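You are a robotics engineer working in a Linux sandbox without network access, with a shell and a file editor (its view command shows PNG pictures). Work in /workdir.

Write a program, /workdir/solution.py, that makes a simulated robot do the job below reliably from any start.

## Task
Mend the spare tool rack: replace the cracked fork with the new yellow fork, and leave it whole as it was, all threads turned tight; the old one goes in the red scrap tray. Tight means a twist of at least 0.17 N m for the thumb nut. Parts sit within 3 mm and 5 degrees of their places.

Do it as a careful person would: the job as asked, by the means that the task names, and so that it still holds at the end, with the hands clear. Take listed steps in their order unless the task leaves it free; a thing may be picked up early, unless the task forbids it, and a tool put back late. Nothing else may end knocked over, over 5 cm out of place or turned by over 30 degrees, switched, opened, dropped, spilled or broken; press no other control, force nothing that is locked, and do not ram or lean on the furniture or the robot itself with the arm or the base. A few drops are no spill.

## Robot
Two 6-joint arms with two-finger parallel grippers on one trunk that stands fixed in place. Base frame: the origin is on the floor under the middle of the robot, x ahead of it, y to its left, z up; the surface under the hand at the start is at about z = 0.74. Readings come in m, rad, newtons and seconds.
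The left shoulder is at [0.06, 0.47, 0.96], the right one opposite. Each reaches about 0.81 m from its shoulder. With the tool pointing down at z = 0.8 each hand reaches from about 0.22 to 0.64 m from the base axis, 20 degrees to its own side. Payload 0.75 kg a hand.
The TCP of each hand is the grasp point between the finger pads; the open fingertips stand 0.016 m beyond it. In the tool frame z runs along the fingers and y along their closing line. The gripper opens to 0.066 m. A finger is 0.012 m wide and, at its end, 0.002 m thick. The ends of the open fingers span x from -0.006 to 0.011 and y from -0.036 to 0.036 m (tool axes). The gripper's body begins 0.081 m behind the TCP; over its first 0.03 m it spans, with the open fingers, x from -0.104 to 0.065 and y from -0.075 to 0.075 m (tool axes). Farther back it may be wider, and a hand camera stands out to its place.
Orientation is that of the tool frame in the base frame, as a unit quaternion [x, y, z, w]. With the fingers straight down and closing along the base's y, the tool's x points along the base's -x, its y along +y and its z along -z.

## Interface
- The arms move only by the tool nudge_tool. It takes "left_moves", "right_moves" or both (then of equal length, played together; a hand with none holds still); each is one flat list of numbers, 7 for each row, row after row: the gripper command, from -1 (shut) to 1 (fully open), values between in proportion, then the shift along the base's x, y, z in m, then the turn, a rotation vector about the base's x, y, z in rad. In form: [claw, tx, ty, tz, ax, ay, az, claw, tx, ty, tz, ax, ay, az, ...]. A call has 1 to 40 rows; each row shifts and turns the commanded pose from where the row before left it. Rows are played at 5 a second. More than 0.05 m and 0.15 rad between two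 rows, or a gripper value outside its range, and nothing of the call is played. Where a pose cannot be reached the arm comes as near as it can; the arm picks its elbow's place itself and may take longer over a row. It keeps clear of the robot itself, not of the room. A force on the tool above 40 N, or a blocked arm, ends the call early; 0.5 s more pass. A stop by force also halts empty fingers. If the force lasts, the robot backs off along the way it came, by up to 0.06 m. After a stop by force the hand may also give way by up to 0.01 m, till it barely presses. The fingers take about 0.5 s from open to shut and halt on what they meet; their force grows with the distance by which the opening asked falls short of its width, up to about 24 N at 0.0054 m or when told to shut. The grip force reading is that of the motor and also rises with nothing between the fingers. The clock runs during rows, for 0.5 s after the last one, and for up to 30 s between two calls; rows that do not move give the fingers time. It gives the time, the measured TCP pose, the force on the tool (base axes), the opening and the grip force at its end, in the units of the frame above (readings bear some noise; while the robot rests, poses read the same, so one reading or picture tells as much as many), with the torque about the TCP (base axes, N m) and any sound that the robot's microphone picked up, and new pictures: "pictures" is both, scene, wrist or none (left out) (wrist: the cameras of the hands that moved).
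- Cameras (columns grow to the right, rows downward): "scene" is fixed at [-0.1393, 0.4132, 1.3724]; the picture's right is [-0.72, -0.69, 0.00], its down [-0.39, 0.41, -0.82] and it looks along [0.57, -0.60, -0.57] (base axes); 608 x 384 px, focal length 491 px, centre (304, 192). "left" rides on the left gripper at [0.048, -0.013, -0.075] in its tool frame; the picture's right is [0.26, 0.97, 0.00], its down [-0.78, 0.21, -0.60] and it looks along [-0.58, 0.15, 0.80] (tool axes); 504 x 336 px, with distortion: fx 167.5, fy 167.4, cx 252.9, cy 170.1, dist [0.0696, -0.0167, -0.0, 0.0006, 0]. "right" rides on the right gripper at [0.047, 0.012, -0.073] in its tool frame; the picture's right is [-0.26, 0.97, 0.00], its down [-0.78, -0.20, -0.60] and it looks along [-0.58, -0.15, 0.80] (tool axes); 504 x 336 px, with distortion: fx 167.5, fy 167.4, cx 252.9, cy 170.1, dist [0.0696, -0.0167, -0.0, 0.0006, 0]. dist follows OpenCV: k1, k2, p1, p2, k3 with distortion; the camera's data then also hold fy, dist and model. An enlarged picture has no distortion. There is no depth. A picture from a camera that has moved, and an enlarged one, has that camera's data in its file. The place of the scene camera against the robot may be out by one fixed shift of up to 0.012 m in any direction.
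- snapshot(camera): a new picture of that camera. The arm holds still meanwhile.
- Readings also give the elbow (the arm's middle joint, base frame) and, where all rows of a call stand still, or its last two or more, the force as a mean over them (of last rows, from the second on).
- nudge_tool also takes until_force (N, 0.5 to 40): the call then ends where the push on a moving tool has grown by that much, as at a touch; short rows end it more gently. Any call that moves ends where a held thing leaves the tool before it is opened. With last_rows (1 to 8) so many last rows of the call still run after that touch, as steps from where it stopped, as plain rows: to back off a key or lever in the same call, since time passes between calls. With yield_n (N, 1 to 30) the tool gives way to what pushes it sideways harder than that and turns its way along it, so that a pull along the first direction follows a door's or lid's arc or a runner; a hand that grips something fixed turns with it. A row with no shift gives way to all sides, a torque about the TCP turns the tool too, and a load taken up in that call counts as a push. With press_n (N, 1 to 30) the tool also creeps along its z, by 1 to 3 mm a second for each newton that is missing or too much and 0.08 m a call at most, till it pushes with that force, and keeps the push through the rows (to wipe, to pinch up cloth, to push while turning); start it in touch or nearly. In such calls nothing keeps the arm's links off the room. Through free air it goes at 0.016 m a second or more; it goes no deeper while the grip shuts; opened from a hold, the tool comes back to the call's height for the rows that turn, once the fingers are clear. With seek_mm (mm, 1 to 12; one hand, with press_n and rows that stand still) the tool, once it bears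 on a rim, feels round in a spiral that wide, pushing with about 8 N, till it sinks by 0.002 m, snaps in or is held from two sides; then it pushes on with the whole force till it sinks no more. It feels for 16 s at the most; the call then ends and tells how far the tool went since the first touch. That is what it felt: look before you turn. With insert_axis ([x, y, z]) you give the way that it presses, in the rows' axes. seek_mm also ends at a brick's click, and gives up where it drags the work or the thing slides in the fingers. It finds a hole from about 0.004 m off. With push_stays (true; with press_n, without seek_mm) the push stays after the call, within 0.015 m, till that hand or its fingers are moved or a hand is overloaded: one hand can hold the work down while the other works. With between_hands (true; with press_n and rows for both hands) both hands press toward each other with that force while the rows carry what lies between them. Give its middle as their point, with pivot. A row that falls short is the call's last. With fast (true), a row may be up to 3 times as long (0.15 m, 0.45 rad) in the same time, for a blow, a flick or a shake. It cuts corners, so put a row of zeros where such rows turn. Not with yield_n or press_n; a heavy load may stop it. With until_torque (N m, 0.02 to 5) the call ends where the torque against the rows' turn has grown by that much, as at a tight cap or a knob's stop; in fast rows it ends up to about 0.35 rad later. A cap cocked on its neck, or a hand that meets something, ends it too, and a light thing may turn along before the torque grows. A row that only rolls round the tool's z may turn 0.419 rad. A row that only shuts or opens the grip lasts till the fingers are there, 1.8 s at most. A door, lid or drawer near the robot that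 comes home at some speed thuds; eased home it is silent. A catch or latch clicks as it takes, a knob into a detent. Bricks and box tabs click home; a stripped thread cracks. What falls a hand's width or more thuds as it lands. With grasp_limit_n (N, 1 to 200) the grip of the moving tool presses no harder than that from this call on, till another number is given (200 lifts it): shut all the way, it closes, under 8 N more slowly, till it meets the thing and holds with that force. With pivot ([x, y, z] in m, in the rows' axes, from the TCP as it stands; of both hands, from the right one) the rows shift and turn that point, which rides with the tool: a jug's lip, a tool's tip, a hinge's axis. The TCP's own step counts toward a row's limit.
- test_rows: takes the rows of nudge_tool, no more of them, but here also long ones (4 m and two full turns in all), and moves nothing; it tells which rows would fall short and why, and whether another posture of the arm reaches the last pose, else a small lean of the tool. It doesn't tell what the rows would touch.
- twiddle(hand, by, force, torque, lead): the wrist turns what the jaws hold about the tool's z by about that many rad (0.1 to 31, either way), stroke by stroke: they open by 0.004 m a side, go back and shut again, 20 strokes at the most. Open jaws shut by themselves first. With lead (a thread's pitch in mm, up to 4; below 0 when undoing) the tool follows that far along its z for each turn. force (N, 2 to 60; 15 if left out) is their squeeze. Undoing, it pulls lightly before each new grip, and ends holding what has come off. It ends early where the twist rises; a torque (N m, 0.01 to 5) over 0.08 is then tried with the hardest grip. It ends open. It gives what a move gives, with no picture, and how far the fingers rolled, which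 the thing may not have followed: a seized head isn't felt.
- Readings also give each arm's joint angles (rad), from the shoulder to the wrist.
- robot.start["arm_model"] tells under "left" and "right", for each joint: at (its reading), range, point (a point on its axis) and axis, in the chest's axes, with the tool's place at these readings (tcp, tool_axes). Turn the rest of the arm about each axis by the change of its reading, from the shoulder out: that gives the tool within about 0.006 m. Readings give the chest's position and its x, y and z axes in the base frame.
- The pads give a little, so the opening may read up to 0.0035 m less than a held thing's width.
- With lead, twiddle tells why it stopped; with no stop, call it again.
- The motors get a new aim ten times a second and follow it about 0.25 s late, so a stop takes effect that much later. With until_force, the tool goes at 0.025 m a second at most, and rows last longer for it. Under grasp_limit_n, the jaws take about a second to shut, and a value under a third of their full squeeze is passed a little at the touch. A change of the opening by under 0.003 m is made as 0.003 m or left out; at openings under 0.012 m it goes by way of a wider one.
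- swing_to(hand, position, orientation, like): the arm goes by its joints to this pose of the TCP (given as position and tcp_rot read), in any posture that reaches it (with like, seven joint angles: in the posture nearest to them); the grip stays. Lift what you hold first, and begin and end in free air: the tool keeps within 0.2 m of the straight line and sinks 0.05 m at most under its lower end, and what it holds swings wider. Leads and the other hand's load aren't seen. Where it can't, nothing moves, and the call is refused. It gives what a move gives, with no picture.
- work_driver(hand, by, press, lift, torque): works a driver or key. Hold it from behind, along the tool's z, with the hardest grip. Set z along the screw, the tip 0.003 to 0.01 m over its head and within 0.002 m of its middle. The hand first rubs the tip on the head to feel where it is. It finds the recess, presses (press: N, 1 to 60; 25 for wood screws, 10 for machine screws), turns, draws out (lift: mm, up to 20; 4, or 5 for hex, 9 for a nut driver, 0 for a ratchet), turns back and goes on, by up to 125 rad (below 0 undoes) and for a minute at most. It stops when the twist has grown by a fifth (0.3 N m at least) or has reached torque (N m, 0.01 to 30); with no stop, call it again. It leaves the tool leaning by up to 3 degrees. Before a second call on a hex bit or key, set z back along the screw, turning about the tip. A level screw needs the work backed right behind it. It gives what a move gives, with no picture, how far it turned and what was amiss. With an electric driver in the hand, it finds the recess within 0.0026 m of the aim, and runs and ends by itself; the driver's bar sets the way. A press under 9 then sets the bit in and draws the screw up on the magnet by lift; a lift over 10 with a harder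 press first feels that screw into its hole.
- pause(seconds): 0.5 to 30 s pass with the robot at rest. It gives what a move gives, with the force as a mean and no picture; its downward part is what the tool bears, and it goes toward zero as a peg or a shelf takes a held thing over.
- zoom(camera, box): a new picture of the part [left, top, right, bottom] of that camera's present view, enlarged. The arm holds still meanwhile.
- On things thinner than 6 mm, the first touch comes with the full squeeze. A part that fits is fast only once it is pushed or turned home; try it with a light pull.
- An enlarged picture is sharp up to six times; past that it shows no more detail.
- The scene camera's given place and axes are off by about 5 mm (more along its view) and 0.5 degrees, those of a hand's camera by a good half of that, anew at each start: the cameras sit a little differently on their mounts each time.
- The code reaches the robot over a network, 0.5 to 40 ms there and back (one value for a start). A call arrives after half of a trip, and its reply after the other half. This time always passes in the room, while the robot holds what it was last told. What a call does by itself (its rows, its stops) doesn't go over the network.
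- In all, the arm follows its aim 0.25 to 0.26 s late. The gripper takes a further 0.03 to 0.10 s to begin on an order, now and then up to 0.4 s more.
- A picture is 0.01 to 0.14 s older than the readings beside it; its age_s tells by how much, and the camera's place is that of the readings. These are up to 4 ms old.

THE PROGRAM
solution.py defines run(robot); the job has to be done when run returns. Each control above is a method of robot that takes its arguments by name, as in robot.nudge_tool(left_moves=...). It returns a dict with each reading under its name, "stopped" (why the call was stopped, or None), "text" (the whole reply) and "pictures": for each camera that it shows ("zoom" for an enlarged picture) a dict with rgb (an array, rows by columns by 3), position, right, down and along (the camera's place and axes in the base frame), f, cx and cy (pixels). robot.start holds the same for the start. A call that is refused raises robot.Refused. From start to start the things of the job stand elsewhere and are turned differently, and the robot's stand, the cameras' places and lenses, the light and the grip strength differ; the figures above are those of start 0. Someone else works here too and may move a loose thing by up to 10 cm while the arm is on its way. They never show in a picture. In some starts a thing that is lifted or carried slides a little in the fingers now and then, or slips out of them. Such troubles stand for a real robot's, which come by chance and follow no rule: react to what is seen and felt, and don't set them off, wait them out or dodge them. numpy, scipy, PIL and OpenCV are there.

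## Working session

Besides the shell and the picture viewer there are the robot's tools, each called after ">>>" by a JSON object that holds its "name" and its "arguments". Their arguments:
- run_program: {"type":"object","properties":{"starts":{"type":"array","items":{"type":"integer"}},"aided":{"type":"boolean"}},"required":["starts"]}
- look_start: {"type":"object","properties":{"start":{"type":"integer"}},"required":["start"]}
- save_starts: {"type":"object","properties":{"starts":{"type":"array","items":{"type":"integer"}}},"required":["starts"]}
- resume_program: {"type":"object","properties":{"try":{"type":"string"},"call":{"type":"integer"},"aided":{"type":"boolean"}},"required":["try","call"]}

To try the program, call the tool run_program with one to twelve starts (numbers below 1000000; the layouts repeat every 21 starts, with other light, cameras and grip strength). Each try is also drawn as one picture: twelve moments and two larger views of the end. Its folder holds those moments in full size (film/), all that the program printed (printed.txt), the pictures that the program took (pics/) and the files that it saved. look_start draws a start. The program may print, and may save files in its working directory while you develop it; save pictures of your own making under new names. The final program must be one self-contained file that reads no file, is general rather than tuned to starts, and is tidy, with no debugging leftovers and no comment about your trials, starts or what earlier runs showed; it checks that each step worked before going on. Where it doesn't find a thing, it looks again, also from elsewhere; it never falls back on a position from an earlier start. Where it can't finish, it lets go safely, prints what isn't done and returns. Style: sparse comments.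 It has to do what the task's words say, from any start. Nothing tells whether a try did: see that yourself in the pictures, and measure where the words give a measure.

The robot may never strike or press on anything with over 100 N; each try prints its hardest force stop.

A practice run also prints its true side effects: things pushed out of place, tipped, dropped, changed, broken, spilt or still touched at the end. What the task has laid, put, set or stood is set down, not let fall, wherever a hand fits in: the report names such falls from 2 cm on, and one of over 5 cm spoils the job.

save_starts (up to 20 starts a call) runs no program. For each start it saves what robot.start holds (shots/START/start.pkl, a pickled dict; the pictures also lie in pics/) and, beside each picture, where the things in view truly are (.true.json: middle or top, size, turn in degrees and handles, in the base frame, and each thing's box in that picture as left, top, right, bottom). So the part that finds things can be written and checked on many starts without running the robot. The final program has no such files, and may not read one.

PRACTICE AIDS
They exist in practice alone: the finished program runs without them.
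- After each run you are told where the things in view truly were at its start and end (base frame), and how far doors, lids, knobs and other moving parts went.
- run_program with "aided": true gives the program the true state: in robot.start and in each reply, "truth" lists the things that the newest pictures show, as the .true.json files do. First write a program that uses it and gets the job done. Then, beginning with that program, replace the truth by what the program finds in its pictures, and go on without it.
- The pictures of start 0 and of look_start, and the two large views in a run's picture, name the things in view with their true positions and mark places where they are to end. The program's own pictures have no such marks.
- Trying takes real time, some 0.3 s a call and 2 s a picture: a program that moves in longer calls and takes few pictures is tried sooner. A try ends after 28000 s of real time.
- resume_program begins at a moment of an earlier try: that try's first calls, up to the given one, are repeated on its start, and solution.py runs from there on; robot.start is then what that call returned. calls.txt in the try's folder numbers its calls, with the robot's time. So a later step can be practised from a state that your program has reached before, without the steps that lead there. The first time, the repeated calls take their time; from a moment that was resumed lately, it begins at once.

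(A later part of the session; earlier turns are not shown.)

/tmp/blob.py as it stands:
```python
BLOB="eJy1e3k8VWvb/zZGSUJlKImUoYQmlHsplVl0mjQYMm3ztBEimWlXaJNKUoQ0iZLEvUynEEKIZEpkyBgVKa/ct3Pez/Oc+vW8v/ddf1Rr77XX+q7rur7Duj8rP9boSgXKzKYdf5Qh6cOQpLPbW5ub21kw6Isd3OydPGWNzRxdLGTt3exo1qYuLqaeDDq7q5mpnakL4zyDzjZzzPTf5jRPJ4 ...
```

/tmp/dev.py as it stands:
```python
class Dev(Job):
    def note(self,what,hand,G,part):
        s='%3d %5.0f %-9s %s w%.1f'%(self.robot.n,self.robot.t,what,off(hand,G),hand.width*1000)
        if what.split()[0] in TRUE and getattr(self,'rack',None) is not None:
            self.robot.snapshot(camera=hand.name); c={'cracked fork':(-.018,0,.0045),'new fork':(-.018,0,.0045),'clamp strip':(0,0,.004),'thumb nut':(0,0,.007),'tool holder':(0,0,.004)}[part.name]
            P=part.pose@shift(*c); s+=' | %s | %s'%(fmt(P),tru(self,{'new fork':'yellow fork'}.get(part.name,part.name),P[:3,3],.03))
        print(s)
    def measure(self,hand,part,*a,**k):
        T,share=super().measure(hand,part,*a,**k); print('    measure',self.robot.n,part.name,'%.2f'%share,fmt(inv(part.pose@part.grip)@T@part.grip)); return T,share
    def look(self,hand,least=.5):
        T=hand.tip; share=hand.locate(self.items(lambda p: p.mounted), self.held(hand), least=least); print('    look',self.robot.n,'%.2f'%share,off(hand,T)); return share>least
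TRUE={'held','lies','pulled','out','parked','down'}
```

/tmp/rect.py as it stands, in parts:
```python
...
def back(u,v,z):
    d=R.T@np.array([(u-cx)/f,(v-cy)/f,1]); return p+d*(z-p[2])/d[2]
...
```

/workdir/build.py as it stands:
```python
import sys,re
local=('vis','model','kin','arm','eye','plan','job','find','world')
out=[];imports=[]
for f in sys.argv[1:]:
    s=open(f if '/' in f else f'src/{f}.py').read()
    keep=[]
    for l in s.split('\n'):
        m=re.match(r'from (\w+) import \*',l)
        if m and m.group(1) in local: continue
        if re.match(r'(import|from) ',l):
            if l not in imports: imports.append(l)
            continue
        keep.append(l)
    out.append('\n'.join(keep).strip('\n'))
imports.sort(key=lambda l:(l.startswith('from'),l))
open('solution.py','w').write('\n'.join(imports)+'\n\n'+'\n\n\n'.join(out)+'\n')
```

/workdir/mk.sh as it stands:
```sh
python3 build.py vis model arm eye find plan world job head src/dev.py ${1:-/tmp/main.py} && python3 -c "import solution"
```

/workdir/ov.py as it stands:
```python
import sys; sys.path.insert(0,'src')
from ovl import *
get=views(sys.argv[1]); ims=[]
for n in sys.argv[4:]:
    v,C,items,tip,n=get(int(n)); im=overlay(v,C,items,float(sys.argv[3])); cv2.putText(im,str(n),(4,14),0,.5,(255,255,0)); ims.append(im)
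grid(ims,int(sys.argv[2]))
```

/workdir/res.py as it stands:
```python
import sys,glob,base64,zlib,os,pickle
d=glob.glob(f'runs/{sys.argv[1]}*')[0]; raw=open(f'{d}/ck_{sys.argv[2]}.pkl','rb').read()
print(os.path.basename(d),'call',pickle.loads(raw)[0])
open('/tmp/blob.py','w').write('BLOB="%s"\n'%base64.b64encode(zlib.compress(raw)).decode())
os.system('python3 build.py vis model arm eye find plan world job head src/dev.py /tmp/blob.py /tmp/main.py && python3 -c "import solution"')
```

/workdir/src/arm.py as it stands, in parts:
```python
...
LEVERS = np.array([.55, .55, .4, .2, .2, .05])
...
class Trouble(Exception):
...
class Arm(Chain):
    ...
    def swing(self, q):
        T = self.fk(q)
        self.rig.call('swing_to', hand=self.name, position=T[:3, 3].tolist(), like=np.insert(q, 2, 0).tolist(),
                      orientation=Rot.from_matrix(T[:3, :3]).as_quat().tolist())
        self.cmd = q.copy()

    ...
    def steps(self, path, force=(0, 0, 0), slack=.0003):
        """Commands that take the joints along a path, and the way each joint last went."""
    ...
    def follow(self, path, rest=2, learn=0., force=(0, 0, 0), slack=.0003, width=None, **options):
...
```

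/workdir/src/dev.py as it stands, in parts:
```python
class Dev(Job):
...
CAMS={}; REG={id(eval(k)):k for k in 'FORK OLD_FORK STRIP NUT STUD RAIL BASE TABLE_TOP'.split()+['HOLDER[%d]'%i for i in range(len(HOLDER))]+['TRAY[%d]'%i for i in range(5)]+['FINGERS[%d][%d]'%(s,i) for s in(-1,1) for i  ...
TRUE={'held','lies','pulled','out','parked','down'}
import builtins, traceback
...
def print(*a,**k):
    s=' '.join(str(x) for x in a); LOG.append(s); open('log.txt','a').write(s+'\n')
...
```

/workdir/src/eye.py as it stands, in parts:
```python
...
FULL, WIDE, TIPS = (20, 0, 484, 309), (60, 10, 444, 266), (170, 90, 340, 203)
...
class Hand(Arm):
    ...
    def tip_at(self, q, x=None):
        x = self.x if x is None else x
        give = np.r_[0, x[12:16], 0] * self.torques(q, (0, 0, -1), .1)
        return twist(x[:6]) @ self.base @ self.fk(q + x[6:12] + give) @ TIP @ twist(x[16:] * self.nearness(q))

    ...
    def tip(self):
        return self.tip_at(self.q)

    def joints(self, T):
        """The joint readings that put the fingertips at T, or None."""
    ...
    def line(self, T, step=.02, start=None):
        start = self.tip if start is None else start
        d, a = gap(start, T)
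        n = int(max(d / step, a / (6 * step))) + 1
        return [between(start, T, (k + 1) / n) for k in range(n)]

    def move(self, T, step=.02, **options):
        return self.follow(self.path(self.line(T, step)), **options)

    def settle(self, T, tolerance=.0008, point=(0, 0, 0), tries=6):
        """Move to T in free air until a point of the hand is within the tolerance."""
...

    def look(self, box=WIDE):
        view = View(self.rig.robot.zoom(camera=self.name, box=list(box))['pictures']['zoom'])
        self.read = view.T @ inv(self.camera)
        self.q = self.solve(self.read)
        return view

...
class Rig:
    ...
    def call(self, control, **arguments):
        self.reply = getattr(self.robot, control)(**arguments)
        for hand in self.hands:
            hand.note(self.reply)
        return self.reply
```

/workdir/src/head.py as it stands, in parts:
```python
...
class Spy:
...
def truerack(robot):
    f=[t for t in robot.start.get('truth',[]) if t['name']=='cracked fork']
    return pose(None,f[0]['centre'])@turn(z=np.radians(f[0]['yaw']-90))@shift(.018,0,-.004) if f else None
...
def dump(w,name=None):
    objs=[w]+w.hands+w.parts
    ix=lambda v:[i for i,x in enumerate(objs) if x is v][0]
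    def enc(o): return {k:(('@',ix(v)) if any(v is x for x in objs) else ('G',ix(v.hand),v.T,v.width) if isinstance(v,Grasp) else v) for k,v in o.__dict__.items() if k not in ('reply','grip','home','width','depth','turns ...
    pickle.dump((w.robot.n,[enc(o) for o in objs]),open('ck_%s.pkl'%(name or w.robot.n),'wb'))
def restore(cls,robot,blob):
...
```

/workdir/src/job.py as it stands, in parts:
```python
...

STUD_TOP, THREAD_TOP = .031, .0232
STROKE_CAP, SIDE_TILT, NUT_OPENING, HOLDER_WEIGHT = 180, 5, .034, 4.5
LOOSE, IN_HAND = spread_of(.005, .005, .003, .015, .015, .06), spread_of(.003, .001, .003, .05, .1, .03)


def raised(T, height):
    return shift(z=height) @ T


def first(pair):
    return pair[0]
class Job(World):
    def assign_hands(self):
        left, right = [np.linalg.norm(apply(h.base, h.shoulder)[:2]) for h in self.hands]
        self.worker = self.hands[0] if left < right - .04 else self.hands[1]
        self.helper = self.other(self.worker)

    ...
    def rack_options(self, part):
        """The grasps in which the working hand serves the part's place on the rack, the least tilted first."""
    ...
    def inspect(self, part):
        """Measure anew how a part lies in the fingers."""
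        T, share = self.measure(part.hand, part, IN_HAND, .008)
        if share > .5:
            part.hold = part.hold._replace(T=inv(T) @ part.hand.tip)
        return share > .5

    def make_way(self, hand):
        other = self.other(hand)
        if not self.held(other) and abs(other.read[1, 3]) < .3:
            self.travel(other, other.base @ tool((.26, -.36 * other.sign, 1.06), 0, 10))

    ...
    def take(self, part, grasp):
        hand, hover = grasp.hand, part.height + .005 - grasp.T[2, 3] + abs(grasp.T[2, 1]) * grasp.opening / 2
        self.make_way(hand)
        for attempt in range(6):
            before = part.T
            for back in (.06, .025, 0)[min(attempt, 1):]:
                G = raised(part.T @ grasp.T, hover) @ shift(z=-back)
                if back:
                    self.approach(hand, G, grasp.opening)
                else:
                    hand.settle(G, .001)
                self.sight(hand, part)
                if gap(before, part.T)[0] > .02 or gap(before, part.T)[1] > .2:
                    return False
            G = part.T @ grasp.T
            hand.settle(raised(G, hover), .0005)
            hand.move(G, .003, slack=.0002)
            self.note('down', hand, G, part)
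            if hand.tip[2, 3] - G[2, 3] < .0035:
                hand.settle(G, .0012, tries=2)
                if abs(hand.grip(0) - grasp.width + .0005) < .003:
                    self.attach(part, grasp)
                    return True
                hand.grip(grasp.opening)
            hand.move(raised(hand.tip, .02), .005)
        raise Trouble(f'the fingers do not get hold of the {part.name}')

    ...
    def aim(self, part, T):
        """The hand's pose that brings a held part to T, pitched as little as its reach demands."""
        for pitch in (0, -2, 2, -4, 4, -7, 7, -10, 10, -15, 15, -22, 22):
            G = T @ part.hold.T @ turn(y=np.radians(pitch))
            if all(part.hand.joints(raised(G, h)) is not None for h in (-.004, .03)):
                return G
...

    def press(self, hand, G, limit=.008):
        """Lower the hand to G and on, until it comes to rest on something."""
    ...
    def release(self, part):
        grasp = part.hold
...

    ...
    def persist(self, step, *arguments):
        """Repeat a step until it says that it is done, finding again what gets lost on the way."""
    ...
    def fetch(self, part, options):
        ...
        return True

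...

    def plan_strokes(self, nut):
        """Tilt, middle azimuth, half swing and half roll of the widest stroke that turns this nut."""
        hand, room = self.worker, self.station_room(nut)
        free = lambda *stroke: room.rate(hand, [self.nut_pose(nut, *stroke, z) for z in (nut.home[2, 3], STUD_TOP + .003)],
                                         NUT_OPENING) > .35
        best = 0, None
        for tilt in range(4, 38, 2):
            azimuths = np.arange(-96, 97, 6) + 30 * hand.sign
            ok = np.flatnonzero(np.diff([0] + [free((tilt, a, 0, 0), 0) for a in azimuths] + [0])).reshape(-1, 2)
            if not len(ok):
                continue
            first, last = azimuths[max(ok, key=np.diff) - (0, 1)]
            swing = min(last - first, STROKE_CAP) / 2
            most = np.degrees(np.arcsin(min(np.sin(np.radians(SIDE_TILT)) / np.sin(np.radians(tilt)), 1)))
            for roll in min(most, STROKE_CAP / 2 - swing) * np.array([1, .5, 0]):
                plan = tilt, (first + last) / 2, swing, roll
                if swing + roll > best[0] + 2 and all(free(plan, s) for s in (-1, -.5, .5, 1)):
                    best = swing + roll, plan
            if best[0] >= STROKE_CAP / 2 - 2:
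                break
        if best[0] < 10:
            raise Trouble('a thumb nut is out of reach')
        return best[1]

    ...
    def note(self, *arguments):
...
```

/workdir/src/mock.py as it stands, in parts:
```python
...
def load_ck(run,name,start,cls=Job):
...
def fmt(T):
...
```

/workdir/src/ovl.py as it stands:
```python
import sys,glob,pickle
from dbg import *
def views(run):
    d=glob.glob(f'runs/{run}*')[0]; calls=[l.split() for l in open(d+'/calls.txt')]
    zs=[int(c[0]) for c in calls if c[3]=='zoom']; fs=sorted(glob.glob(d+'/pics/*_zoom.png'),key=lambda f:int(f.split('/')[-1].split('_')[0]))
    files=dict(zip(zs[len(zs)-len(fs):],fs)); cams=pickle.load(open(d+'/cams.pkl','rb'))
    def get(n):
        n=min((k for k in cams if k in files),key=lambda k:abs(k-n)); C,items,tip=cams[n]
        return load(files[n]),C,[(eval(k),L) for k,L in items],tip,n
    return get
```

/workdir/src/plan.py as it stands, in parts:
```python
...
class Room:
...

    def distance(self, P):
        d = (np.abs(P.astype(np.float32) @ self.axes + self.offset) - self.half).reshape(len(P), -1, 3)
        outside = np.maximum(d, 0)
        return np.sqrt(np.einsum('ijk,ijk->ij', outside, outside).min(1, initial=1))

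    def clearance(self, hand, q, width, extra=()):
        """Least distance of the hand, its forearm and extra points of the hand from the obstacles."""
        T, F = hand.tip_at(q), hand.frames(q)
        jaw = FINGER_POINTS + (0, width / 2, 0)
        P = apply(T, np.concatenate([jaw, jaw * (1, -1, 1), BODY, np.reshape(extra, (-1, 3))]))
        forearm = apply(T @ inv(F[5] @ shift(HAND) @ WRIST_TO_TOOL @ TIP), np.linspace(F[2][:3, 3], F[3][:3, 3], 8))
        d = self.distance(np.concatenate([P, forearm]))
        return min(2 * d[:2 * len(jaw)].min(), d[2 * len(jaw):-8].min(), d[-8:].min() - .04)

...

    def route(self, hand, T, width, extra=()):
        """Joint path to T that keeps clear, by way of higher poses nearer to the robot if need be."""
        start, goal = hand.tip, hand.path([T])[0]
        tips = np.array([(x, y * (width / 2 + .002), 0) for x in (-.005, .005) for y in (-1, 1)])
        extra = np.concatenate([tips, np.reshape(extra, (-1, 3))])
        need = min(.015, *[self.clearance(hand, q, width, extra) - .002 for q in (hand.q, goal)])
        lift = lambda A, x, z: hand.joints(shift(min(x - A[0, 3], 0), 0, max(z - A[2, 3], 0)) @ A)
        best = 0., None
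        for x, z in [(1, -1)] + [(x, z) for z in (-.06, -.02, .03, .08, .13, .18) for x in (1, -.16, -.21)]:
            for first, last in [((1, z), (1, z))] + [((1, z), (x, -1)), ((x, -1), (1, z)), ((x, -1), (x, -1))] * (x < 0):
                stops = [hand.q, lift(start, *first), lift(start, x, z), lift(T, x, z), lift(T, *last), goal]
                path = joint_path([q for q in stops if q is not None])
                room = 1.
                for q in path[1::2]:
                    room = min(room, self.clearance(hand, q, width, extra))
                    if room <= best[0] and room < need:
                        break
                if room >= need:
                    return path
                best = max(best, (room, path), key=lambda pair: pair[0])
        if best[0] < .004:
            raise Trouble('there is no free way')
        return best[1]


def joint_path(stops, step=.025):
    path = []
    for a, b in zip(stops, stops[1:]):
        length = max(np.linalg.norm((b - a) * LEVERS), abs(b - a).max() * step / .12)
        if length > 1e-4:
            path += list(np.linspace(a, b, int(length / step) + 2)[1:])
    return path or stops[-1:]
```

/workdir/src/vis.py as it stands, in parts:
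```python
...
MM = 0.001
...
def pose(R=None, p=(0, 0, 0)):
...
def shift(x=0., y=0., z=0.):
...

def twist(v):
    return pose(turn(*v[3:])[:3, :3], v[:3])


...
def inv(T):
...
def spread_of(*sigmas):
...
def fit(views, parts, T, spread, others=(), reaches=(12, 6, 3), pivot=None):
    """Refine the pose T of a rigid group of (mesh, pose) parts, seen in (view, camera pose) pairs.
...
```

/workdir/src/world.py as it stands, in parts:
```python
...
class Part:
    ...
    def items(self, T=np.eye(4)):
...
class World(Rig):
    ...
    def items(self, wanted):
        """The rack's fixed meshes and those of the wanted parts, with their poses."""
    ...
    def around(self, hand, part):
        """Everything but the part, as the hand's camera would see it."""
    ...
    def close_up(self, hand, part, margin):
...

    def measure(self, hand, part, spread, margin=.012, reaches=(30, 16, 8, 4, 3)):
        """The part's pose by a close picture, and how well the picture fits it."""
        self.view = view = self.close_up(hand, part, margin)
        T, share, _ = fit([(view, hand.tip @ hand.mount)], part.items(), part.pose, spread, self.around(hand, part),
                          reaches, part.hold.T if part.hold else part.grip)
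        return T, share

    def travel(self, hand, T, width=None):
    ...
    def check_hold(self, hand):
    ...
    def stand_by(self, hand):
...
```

View /workdir/pics/a.png

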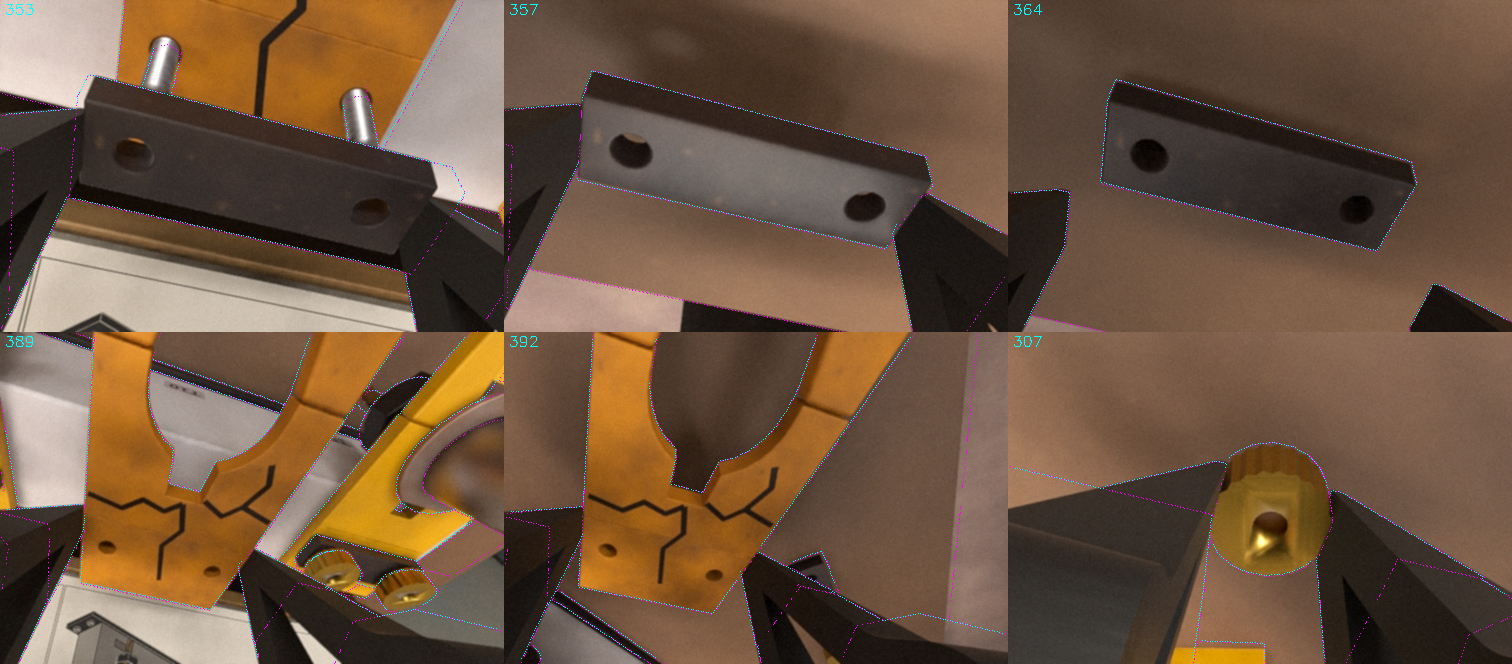

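```bash
cd /workdir && python3 - <<'E'
import re
def sub(f,a,b):
    s=open(f).read(); assert s.count(a)==1,(f,a,s.count(a)); open(f,'w').write(s.replace(a,b))
s=open('src/plan.py').read()
a=s.index('    def distance(self, P):'); b=s.index('    def clearance(')
s=s[:a]+'''    def distance(self, P):
        d = (np.abs(P.astype(np.float32) @ self.axes + self.offset) - self.half).reshape(len(P), -1, 3)
        outside = np.maximum(d, 0)
        square = np.einsum('ijk,ijk->ij', outside, outside).min(1, initial=1)
        return np.sqrt(square) if square.all() else np.sqrt(square) + np.minimum(d.max(2).min(1), 0)

'''+s[b:]
a=s.index('    def route(self'); b=s.index('def joint_path')
s=s[:a]+'''    def route(self, hand, T, width, extra=()):
        """Joint path to T that keeps clear, by way of higher poses nearer to the robot if need be."""
        start, goal = hand.tip, hand.path([T])[0]
        tips = np.array([(x, y * (width / 2 + .002), 0) for x in (-.005, .005) for y in (-1, 1)])
        extra = np.concatenate([tips, np.reshape(extra, (-1, 3))])
        ends = [(q, self.clearance(hand, q, width, extra) - .001) for q in (hand.q, goal)]
        need = lambda q: min(.015, *[room + .15 * np.linalg.norm((q - end) * LEVERS) for end, room in ends])
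        lift = lambda A, x, z: hand.joints(shift(min(x - A[0, 3], 0), 0, max(z - A[2, 3], 0)) @ A)
        best = -.008, None
        for x, z in [(1, -1)] + [(x, z) for z in (-.06, -.02, .03, .08, .13, .18) for x in (1, -.16, -.21)]:
            legs = [[lift(A, 1, z), hand.joints(A @ shift(z=-.05))] + [lift(A, x, -1)] * (x < 0) for A in (start, T)]
            for first, last in product(*legs):
                path = joint_path([q for q in (hand.q, first, lift(start, x, z), lift(T, x, z), last, goal) if q is not None])
                spare = 1.
                for q in path:
                    spare = min(spare, self.clearance(hand, q, width, extra) - need(q))
                    if spare <= best[0]:
                        break
                if spare >= 0:
                    return path
                best = max(best, (spare, path), key=lambda pair: pair[0])
        if best[1] is None:
            raise Trouble('there is no free way')
        return best[1]


'''+s[b:]
s='from itertools import product\n'+s
open('src/plan.py','w').write(s)
sub('src/eye.py','''    def look(self, box=WIDE):''','''    def sink(self, T, tolerance=.0005):
        """Come down onto T in free air, so that the joints can go on downward without turning back."""
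        for _ in range(6):
            self.move(raised(T, .005), .004, learn=.5, slack=.0002)
            self.move(T, .002, learn=.7, slack=.0002)
            if np.linalg.norm((self.tip - T)[:3, 3] * (1, 1, .4)) < tolerance:
                break

    def look(self, box=WIDE):''')
sub('src/job.py','''def raised(T, height):
    return shift(z=height) @ T


''','')
sub('src/vis.py','''def twist(v):''','''def raised(T, height):
    return shift(z=height) @ T


def twist(v):''')
sub('src/job.py','STUD_TOP, THREAD_TOP = .031, .0232','STUD_TOP, THREAD_TOP = .028, .0232')
sub('src/job.py','''LOOSE, IN_HAND = spread_of(.005, .005, .003, .015, .015, .06), spread_of(.003, .001, .003, .05, .1, .03)''',
'''LOOSE, IN_HAND = spread_of(.005, .005, .003, .015, .015, .06), spread_of(.003, .001, .003, .05, .1, .03)
PROBES = [(0, 0), (0, 0), (1.5, 0), (-1.5, 0), (0, 1.5), (0, -1.5), (3, 0), (-3, 0), (2, 2), (-2, -2), (2, -2), (-2, 2)]''')
sub('src/world.py','''    def measure(self, hand, part, spread, margin=.012, reaches=(30, 16, 8, 4, 3)):
        """The part's pose by a close picture, and how well the picture fits it."""
        self.view = view = self.close_up(hand, part, margin)
        T, share, _ = fit([(view, hand.tip @ hand.mount)], part.items(), part.pose, spread, self.around(hand, part),
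                          reaches, part.hold.T if part.hold else part.grip)
        return T, share
''','''    def measure(self, hand, part, spread, margin=.012):
        """The part's pose by a close picture, and how well that fits; a far pose has to fit clearly better."""
        views, others = [(self.close_up(hand, part, margin), hand.tip @ hand.mount)], self.around(hand, part)
        near, far = [fit(views, part.items(), part.pose, spread * scale, others, reaches, part.hold.T if part.hold else part.grip)
                     for scale, reaches in ((.05, (8, 4, 3)), (1, (30, 16, 8, 4, 3)))]
        return (far if far[1] > near[1] + .08 else near)[:2]
''')
sub('src/job.py','''            hand.settle(raised(G, hover), .0005)
            hand.move(G, .003, slack=.0002)
''','''            hand.sink(raised(G, hover - .002))
            hand.move(G, .002, slack=.0002)
''')
sub('src/job.py','''    def plan_strokes(self, nut):''','''    def put_on(self, part, seat):
        """Lower a held part over the studs until it rests at the height of its seat."""
        hand, over = part.hand, shift(*part.home[:2, 3], STUD_TOP)
        self.make_way(hand)
        self.travel(hand, raised(self.aim(part, over), .025))
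        self.look(hand)
        hand.settle(raised(self.aim(part, over), .008), .002)
        for probe in PROBES:
            self.look(hand)
            self.inspect(part)
            G = shift(*np.multiply(probe, MM)) @ self.aim(part, over)
            hand.sink(raised(G, .003))
            self.note('over', hand, raised(G, .003), part)
            hand.move(raised(G, -.005), .002, slack=.0002)
            self.check_hold(hand)
            self.note('probe', hand, G, part)
            if hand.tip[2, 3] < G[2, 3] - .0028:
                self.press(hand, raised(G, seat - STUD_TOP))
                self.note('seat', hand, G, part)
                if part.pose[2, 3] < seat + .003:
                    return True
            hand.move(raised(G, .006), .003)
        raise Trouble(f'the {part.name} does not go onto its stud')

    def mount(self, part):
        if not self.fetch(part, self.rack_options(part)):
            return False
        hand = part.hand
        self.put_on(part, part.home[2, 3])
        self.release(part)
        part.T, part.mounted = part.home, True
        hand.move(raised(hand.tip, STUD_TOP + .008 - hand.tip[2, 3]), .004)
        self.note('lies', hand, hand.tip, part)
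        return True

    def plan_strokes(self, nut):''')
sub('src/dev.py',"TRUE={'held','lies','pulled','out','parked','down'}","TRUE={'held','lies','pulled','out','parked','down','over','probe','seat','true'}")
E
cat > /tmp/main.py <<'E'
def main(robot):
    w=restore(Dev,robot,BLOB); h=w.worker
    w.persist(w.mount,w.new); dump(w,'new')
    print(w.measure(h,w.new,LOOSE)[1])
    w.persist(w.mount,w.strip); dump(w,'stripon')
    print(w.measure(h,w.strip,LOOSE)[1])
    nut=w.nuts[1]; w.persist(w.fetch,nut,w.rack_options(nut)); dump(w,'nutheld')
    w.put_on(nut,THREAD_TOP); dump(w,'nuton')
    print(robot.pause(seconds=.5)['text'])
E
python3 res.py 020 bare
```

```text
020_start1 call 406
```

>>> {"name": "resume_program", "arguments": {"try": "020_start1", "call": 406, "aided": true}}

```text
start 1: the program ran to its end; ended at 1273 s after 233 calls; force stops 2, the hardest at 47 N; side effects: tool fork is still touched; spare holder is still touched; picture: runs/021_start1/film.png
truly, at the start (base frame, m): yellow fork middle [0.447, 0.211, 0.849], turned 90.0 degrees; clamp strip middle [0.465, 0.211, 0.858], turned -90.0 degrees; spare tool holder middle [0.408, 0.211, 0.849], turned -90.0 degrees; yellow fork middle [0.368, 0.323, 0.744], turned -36.0 degrees; clamp strip middle [0.465, 0.103, 0.858], turned -90.0 degrees; spare tool holder middle [0.408, 0.103, 0.849], turned -90.0 degrees; yellow fork middle [0.447, -0.006, 0.849], turned 90.0 degrees; clamp strip middle [0.465, -0.006, 0.858], turned -90.0 degrees; spare tool holder middle [0.408, -0.006, 0.849], turned -90.0 degrees; thumb nut middle [0.465, 0.234, 0.869], turned -90.0 degrees; thumb nut middle [0.465, 0.19, 0.869], turned -90.0 degrees; thumb nut middle [0.465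, 0.125, 0.869], turned -90.0 degrees; thumb nut middle [0.465, 0.081, 0.869], turned -90.0 degrees; thumb nut middle [0.465, 0.017, 0.869], turned -90.0 degrees; thumb nut middle [0.465, -0.027, 0.869], turned -90.0 degrees; cracked fork middle [0.447, 0.103, 0.849], turned 90.0 degrees
truly, at the end (base frame, m): yellow fork middle [0.447, 0.211, 0.849], turned 90.0 degrees; clamp strip middle [0.465, 0.211, 0.858], turned -90.0 degrees; spare tool holder middle [0.408, 0.211, 0.849], turned -90.0 degrees; yellow fork middle [0.446, 0.105, 0.887], turned 90.0 degrees; clamp strip middle [0.283, 0.106, 0.744], turned 90.0 degrees; spare tool holder middle [0.284, -0.303, 0.852], turned -93.0 degrees; yellow fork middle [0.447, -0.006, 0.849], turned 90.0 degrees; clamp strip middle [0.465, -0.006, 0.858], turned -90.0 degrees; spare tool holder middle [0.408, -0.006, 0.849], turned -90.0 degrees; thumb nut middle [0.465, 0.234, 0.869], turned -90.0 degrees; thumb nut middle [0.465, 0.19, 0.869], turned -90.0 degrees; thumb nut middle [0.284, 0.18, 0.747], turned -123.0 degrees; thumb nut middle [0.282, 0.243, 0.747], turned 17.0 degrees; thumb nut middle [0.465, 0.017, 0.869], turned -90.0 degrees; thumb nut middle [0.465, -0.027, 0.869], turned -90.0 degrees; cracked fork middle [0.448, 0.103, 0.849], turned 90.0 degrees
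Trouble('the new fork does not go onto its stud') | cpu 11
```

```bash
cd /workdir && cut -c1-190 runs/021_start1/log.txt | head -50
```

```text
    measure 410 new fork 0.89 [-1.2 -2.8  1.9] [ 0.1 -0.4  2.4]
    measure 413 new fork 0.90 [-0.4  0.1 -0.3] [-0.  -0.  -0.1]
left hand: stopped in row 3 (left hand): the force on the tool passed its limit at 47 N (the readings are from after the stop); the commanded pose is now the measured one
    measure 421 new fork 0.93 [ 1.1  7.7 -0.2] [-0.1 -0.1  0.5]
434  1002 down      [ 2.8 -3.8  4.1] [-0.7 -0.6 -0.2] w65.9 | [-93.2 214.9 -99.1] [  -0.7   -0.3 -125.5] | ['[-87. 212. -89.] yaw -125 tilt 22']
    measure 439 new fork 0.92 [-0.6  4.7  0.1] [ 0.2 -0.2  1. ]
    measure 443 new fork 0.97 [-0.1  0.  -0.2] [ 0.  0. -0.]
456  1033 down      [-0.6 -0.1  0.1] [-0.1  0.1  0. ] w65.9 | [-89.  212.9 -99.2] [  -0.8   -0.6 -124.6] | ['[ -88.  213. -101.] yaw -125 tilt 0']
459  1036 lift      [ 0.1 -0.4  0.5] [-0.4  0.  -0.1] w63.2
    measure 460 new fork 0.97 [ 0.3  0.1 -0.2] [-0.2 -0.5 -0.3]
460  1036 held      [-0.6  0.7  0.6] [-0.1 -0.1 -0.2] w63.2 | [-90.  213.6 -86.9] [  -1.4   -0.9 -125. ] | ['[-89. 213. -88.] yaw -125 tilt 0']
    look 464 0.67 [0.3 0.  0.1] [0.1 0.1 0. ]
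    look 466 0.64 [-0.   0.2  0.1] [-0.   0.1 -0. ]
    measure 467 new fork 0.85 [ 0.3 -0.1 -0.8] [-0.1 -2.8  0.2]
479  1072 over      [ 1.  -1.1  1.7] [-0.5 -0.4  0.1] w63.2 | [-17.   -1.1  37.2] [-0.5 -0.4  0.1] | ['[-16.  -1.  38.] yaw 0 tilt 1']
481  1074 probe     [-1.8  0.2 -6. ] [-0.2  0.2  0. ] w63.2 | [-19.8   0.2  26.5] [-0.2  0.2  0. ] | ['[-19.   1.  27.] yaw 0 tilt 0']
483  1077 seat      [ -0.2  -0.3 -20.3] [-0.2 -0.1 -0.1] w63.2 | [-18.2  -0.3  12.2] [-0.2 -0.1 -0.1] | ['[-17.   0.  13.] yaw 0 tilt 0']
    look 486 0.68 [ 0.4  0.2 -0.1] [-0. -0. -0.]
    measure 487 new fork 0.85 [0.1 0.  0.3] [-0.  -0.1 -0.2]
495  1093 over      [ 0.2 -0.   1.1] [-0.1 -0.  -0.1] w63.2 | [-17.8  -0.   36.6] [-0.1 -0.  -0.1] | ['[-17.   1.  37.] yaw 0 tilt 0']
497  1096 probe     [ 1.4 -1.2 -0.7] [-0.1 -0.4  0.2] w63.2 | [-16.6  -1.2  31.7] [-0.1 -0.4  0.2] | ['[-16.  -1.  32.] yaw 0 tilt 0']
    look 500 0.68 [ 0.2  0.4 -0. ] [ 0.  0. -0.]
    measure 501 new fork 0.86 [-0.  -0.  -0.3] [-0.  0. -0.]
509  1110 over      [ 0.2 -0.2  0.2] [-0.1 -0.1 -0.1] w63.2 | [-16.3  -0.2  35.7] [-0.1 -0.1 -0.1] | ['[-16.   0.  37.] yaw 0 tilt 0']
511  1112 probe     [-1.8  0.2 -6.3] [-0.1  0.  -0.1] w63.2 | [-18.3   0.2  26.2] [-0.1  0.  -0.1] | ['[-17.   1.  27.] yaw 0 tilt 0']
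513  1115 seat      [ -1.3  -0.5 -20.3] [-0.1 -0.3 -0. ] w63.2 | [-17.8  -0.5  12.1] [-0.1 -0.3 -0. ] | ['[-17.   0.  13.] yaw 0 tilt 0']
    look 516 0.66 [-0.1  0.4  0.2] [ 0.   0.1 -0.1]
    measure 517 new fork 0.88 [ 0. -0.  0.] [ 0.   0.4 -0. ]
519  1121 over      [ 0.1  0.  -1.1] [-0.1 -0.1  0.2] w63.2 | [-19.4  -0.   34.4] [-0.1 -0.1  0.2] | ['[-19.   0.  36.] yaw 0 tilt 0']
521  1123 probe     [-0.2  0.4 -4.1] [-0.1 -0.2 -0. ] w63.2 | [-19.7   0.4  28.4] [-0.1 -0.2 -0. ] | ['[-19.   1.  29.] yaw 0 tilt 3']
523  1126 seat      [  1.4   0.3 -20.4] [-0.3 -0.4 -0.2] w63.2 | [-18.1   0.3  12. ] [-0.3 -0.4 -0.2] | ['[-18.   1.  13.] yaw 0 tilt 0']
    look 526 0.69 [0.2 0.1 0. ] [-0.1  0.1 -0.1]
    measure 527 new fork 0.83 [-0.   0.   0.2] [ 0.1  0.6 -0.1]
531  1136 over      [-0.1  0.1 -0.5] [ 0.5 -0.  -0.3] w63.2 | [-18.1   1.6  35. ] [ 0.5 -0.  -0.3] | ['[-17.   2.  36.] yaw 0 tilt 1']
533  1138 probe     [ 1.6 -0.8 -1.3] [-0.3 -0.2  0.1] w63.2 | [-16.4   0.7  31.2] [-0.3 -0.2  0.1] | ['[-16.   1.  32.] yaw 0 tilt 0']
    look 536 0.66 [0.1 0.  0.2] [-0.  0. -0.]
    measure 537 new fork 0.83 [ 0. -0.  0.] [0. 0. 0.]
549  1160 over      [0.1 0.7 2.2] [ 0.   0.1 -0.1] w63.2 | [-17.9  -0.8  37.7] [ 0.   0.1 -0.1] | ['[-17.  -1.  39.] yaw 0 tilt 0']
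551  1162 probe     [ 1.1 -0.7 -1.4] [-0.1 -0.2 -0.2] w63.2 | [-16.9  -2.2  31.1] [-0.1 -0.2 -0.2] | ['[-17.  -2.  32.] yaw 0 tilt 0']
    look 554 0.66 [0.1 0.2 0.1] [ 0.1  0.1 -0. ]
    measure 555 new fork 0.87 [ 0. -0.  0.] [ 0. -0.  0.]
567  1184 over      [-0.6  2.2 -1.6] [ 0.2  0.5 -0.1] w63.2 | [-15.6   2.2  34. ] [ 0.2  0.5 -0.1] | ['[-15.   3.  35.] yaw 0 tilt 0']
569  1186 probe     [ 0.9 -0.6 -1.2] [-0.1  0.   0. ] w63.2 | [-14.1  -0.6  31.3] [-0.1  0.   0. ] | ['[-14.   0.  32.] yaw 0 tilt 0']
    look 572 0.67 [ 0.1  0.2 -0.1] [ 0.   0.1 -0.1]
    measure 573 new fork 0.88 [-0. -0.  0.] [ 0. -0.  0.]
583  1205 over      [-0.   0.1  0.7] [0.1 0.  0.2] w63.2 | [-21.    0.1  36.2] [0.1 0.  0.2] | ['[-20.   0.  37.] yaw 0 tilt 0']
585  1208 probe     [ 0.8 -0.5 -1.5] [-0.1 -0.1  0.1] w63.2 | [-20.2  -0.5  31. ] [-0.1 -0.1  0.1] | ['[-20.   0.  32.] yaw 0 tilt 1']
    look 588 0.67 [0.2 0.3 0.1] [ 0.  0. -0.]
    measure 589 new fork 0.87 [ 0.1 -0.   0. ] [ 0.  -0.7  0. ]
591  1213 over      [0.2 0.  0.6] [ 0.  -0.  -0.1] w63.2 | [-15.8   2.   36.1] [ 0.  -0.  -0.1] | ['[-15.   3.  37.] yaw 0 tilt 0']
```

```bash
cd /workdir && sed -n 407,422p runs/021_start1/calls.txt | tr '\n' ';'; python3 ov.py 021 2 1.2 410 413 421 439
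```

```text
407 964.6 s nudge_tool;408 968.1 s nudge_tool;409 968.9 s nudge_tool;410 968.9 s zoom;411 970.6 s nudge_tool;412 971.3 s nudge_tool;413 971.3 s zoom;414 973.1 s nudge_tool;415 974.0 s nudge_tool;416 974.8 s swing_to;417 976.5 s nudge_tool;418 977.9 s nudge_tool;419 979.2 s nudge_tool;420 980.5 s nudge_tool;421 980.5 s zoom;422 982.5 s nudge_tool;
```

View /workdir/pics/a.png

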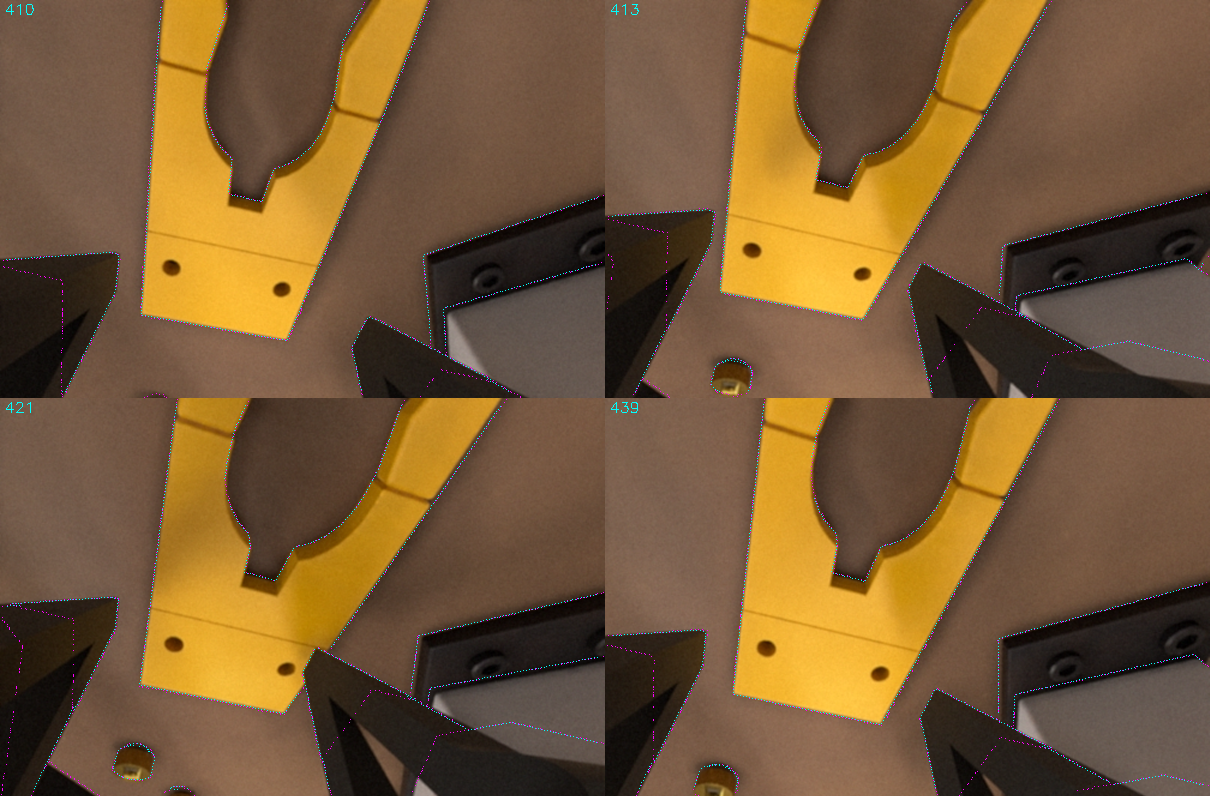

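```bash
cd /workdir && cat > /tmp/t.py <<'E'
import sys; sys.path.insert(0,'src')
from mock import *
from ovl import *
w=load_ck('020','bare',1); h=w.worker
get=views('021')
room=w.room(h,w.new)
for n in (410,413,421,439,443):
    v,C,items,tip,n=get(n); q=h.joints(tip); print(n,fmt(tip),np.round(q*57.3),'%.1f'%(1000*room.clearance(h,q,.066)), tip[:3,2])
print(h.trim*1000)
E
python3 /tmp/t.py; ls runs/021_start1/film
```

```text
410 [-94.8 224.7 -47.6] [156.5  75.2 -13.7] [  18.   17.  120.   16.   47. -123.] 50.3 [-0.1 -0.2 -1. ]
413 [-100.2  219.9  -79.7] [154.2  78.1 -14.2] [  18.   21.  122.   19.   40. -123.] 31.8 [-0.1 -0.2 -1. ]
421 [-104.1  214.2  -89.5] [154.9  78.5 -16.5] [  19.   23.  121.   19.   41. -123.] 21.0 [-0.1 -0.2 -1. ]
439 [-94.5 213.1 -65.2] [154.4  78.7 -16.4] [  18.   21.  119.   18.   45. -121.] 35.9 [-0.1 -0.2 -1. ]
443 [-94.1 208.1 -89.2] [153.8  80.3 -16.8] [  19.   25.  119.   20.   42. -121.] 13.8 [-0.1 -0.2 -1. ]
[[-1.9  3.9  4.7  0.1 -0.8  3.5]
 [ 0.4  1.  -3.5 -0.8 -4.3 -1.1]]
00_351s.png
01_398s.png
02_446s.png
03_529s.png
04_593s.png
05_665s.png
06_739s.png
07_826s.png
08_921s.png
09_1077s.png
10_1195s.png
11_1273s.png
```

```bash
cd /workdir && cat > /tmp/main.py <<'E'
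def main(robot):
    w=Dev(Spy(robot)); w.rack=truerack(robot)
    for h in w.hands: h.base=inv(w.rack); w.stand_by(h)
    w.assign_hands(); h=w.worker
    tilt=w.rack_options(w.old)[0]; T=shift(z=.11)@tilt.T
    if h.joints(T) is None: T=shift(-.01,0,.09)@tilt.T
    h.swing(h.joints(raised(T,.02))); data=[]; rng=np.random.default_rng(0)
    def go(G,tag,**k):
        q0,c0=h.q.copy(),h.cmd.copy(); path=h.path(h.line(G,k.pop('step',.002))); _,way=h.steps(path,slack=.0002)
        h.follow(path,slack=.0002,**k); data.append((tag,q0,c0,path[-1],way,h.cmd.copy(),h.q.copy(),h.tip[:3,3]-G[:3,3],h.trim.copy()))
    for k in range(14):
        G=shift(*rng.uniform(-.002,.002,2))@T
        go(raised(G,.008),'up',step=.004)
        if k%2:
            for z in (6,4,2,0,-2,-4): go(raised(G,z*MM),'dn%d'%z,rest=1+k%4//2*3)
        else:
            go(raised(G,0),'far0'); go(raised(G,-.004),'far-4')
        q=h.q.copy(); w.call('pause',seconds=2.); data.append(('wait',q,h.cmd.copy(),q,np.zeros(6),h.cmd.copy(),h.q.copy(),h.tip[:3,3]-h.tip_at(q)[:3,3],h.trim.copy()))
    pickle.dump(data,open('data.pkl','wb')); print('ok')
E
sh mk.sh
```

```text
(no output)
```

>>> {"name": "run_program", "arguments": {"starts": [1,7], "aided": true}}

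```text
start 1: the program ran to its end; ended at 156 s after 87 calls; force stops 0; side effects: none; picture: runs/022_start1/film.png
truly, at the start (base frame, m): yellow fork middle [0.447, 0.211, 0.849], turned 90.0 degrees; clamp strip middle [0.465, 0.211, 0.858], turned -90.0 degrees; spare tool holder middle [0.408, 0.211, 0.849], turned -90.0 degrees; yellow fork middle [0.368, 0.323, 0.744], turned -36.0 degrees; clamp strip middle [0.465, 0.103, 0.858], turned -90.0 degrees; spare tool holder middle [0.408, 0.103, 0.849], turned -90.0 degrees; yellow fork middle [0.447, -0.006, 0.849], turned 90.0 degrees; clamp strip middle [0.465, -0.006, 0.858], turned -90.0 degrees; spare tool holder middle [0.408, -0.006, 0.849], turned -90.0 degrees; thumb nut middle [0.465, 0.234, 0.869], turned -90.0 degrees; thumb nut middle [0.465, 0.19, 0.869], turned -90.0 degrees; thumb nut middle [0.465, 0.125, 0.869], turned -90.0 degrees; thumb nut middle [0.465, 0.081, 0.869], turned -90.0 degrees; thumb nut middle [0.465, 0.017, 0.869], turned -90.0 degrees; thumb nut middle [0.465, -0.027, 0.869], turned -90.0 degrees; cracked fork middle [0.447, 0.103, 0.849], turned 90.0 degrees
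truly, at the end (base frame, m): yellow fork middle [0.447, 0.211, 0.849], turned 90.0 degrees; clamp strip middle [0.465, 0.211, 0.858], turned -90.0 degrees; spare tool holder middle [0.408, 0.211, 0.849], turned -90.0 degrees; yellow fork middle [0.368, 0.323, 0.744], turned -36.0 degrees; clamp strip middle [0.465, 0.103, 0.858], turned -90.0 degrees; spare tool holder middle [0.408, 0.103, 0.849], turned -90.0 degrees; yellow fork middle [0.447, -0.006, 0.849], turned 90.0 degrees; clamp strip middle [0.465, -0.006, 0.858], turned -90.0 degrees; spare tool holder middle [0.408, -0.006, 0.849], turned -90.0 degrees; thumb nut middle [0.465, 0.234, 0.869], turned -90.0 degrees; thumb nut middle [0.465, 0.19, 0.869], turned -90.0 degrees; thumb nut middle [0.465, 0.125, 0.869], turned -90.0 degrees; thumb nut middle [0.465, 0.081, 0.869], turned -90.0 degrees; thumb nut middle [0.465, 0.017, 0.869], turned -90.0 degrees; thumb nut middle [0.465, -0.027, 0.869], turned -90.0 degrees; cracked fork middle [0.447, 0.103, 0.849], turned 90.0 degrees
ok | cpu 0

start 7: the program ran to its end; ended at 3 s after 2 calls; force stops 0; side effects: none; picture: runs/022_start7/film.png
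truly, at the start (base frame, m): yellow fork middle [0.497, 0.111, 0.849], turned 90.0 degrees; clamp strip middle [0.515, 0.111, 0.858], turned -90.0 degrees; spare tool holder middle [0.458, 0.111, 0.849], turned -90.0 degrees; yellow fork middle [0.374, 0.176, 0.744], turned -152.0 degrees; clamp strip middle [0.515, 0.003, 0.858], turned -90.0 degrees; spare tool holder middle [0.458, 0.003, 0.849], turned -90.0 degrees; yellow fork middle [0.497, -0.106, 0.849], turned 90.0 degrees; clamp strip middle [0.515, -0.106, 0.858], turned -90.0 degrees; spare tool holder middle [0.458, -0.106, 0.849], turned -90.0 degrees; thumb nut middle [0.515, 0.134, 0.869], turned -90.0 degrees; thumb nut middle [0.515, 0.09, 0.869], turned -90.0 degrees; thumb nut middle [0.515, 0.025, 0.869], turned -90.0 degrees; thumb nut middle [0.515, -0.019, 0.869], turned -90.0 degrees; thumb nut middle [0.515, -0.083, 0.869], turned -90.0 degrees; thumb nut middle [0.515, -0.127, 0.869], turned -90.0 degrees; cracked fork middle [0.497, 0.003, 0.849], turned 90.0 degrees
truly, at the end (base frame, m): yellow fork middle [0.497, 0.111, 0.849], turned 90.0 degrees; clamp strip middle [0.515, 0.111, 0.858], turned -90.0 degrees; spare tool holder middle [0.458, 0.111, 0.849], turned -90.0 degrees; yellow fork middle [0.374, 0.176, 0.744], turned -152.0 degrees; clamp strip middle [0.515, 0.003, 0.858], turned -90.0 degrees; spare tool holder middle [0.458, 0.003, 0.849], turned -90.0 degrees; yellow fork middle [0.497, -0.106, 0.849], turned 90.0 degrees; clamp strip middle [0.515, -0.106, 0.858], turned -90.0 degrees; spare tool holder middle [0.458, -0.106, 0.849], turned -90.0 degrees; thumb nut middle [0.515, 0.134, 0.869], turned -90.0 degrees; thumb nut middle [0.515, 0.09, 0.869],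 turned -90.0 degrees; thumb nut middle [0.515, 0.025, 0.869], turned -90.0 degrees; thumb nut middle [0.515, -0.019, 0.869], turned -90.0 degrees; thumb nut middle [0.515, -0.083, 0.869], turned -90.0 degrees; thumb nut middle [0.515, -0.127, 0.869], turned -90.0 degrees; cracked fork middle [0.497, 0.003, 0.849], turned 90.0 degrees
TypeError("'NoneType' object is not subscriptable") | cpu 0
```

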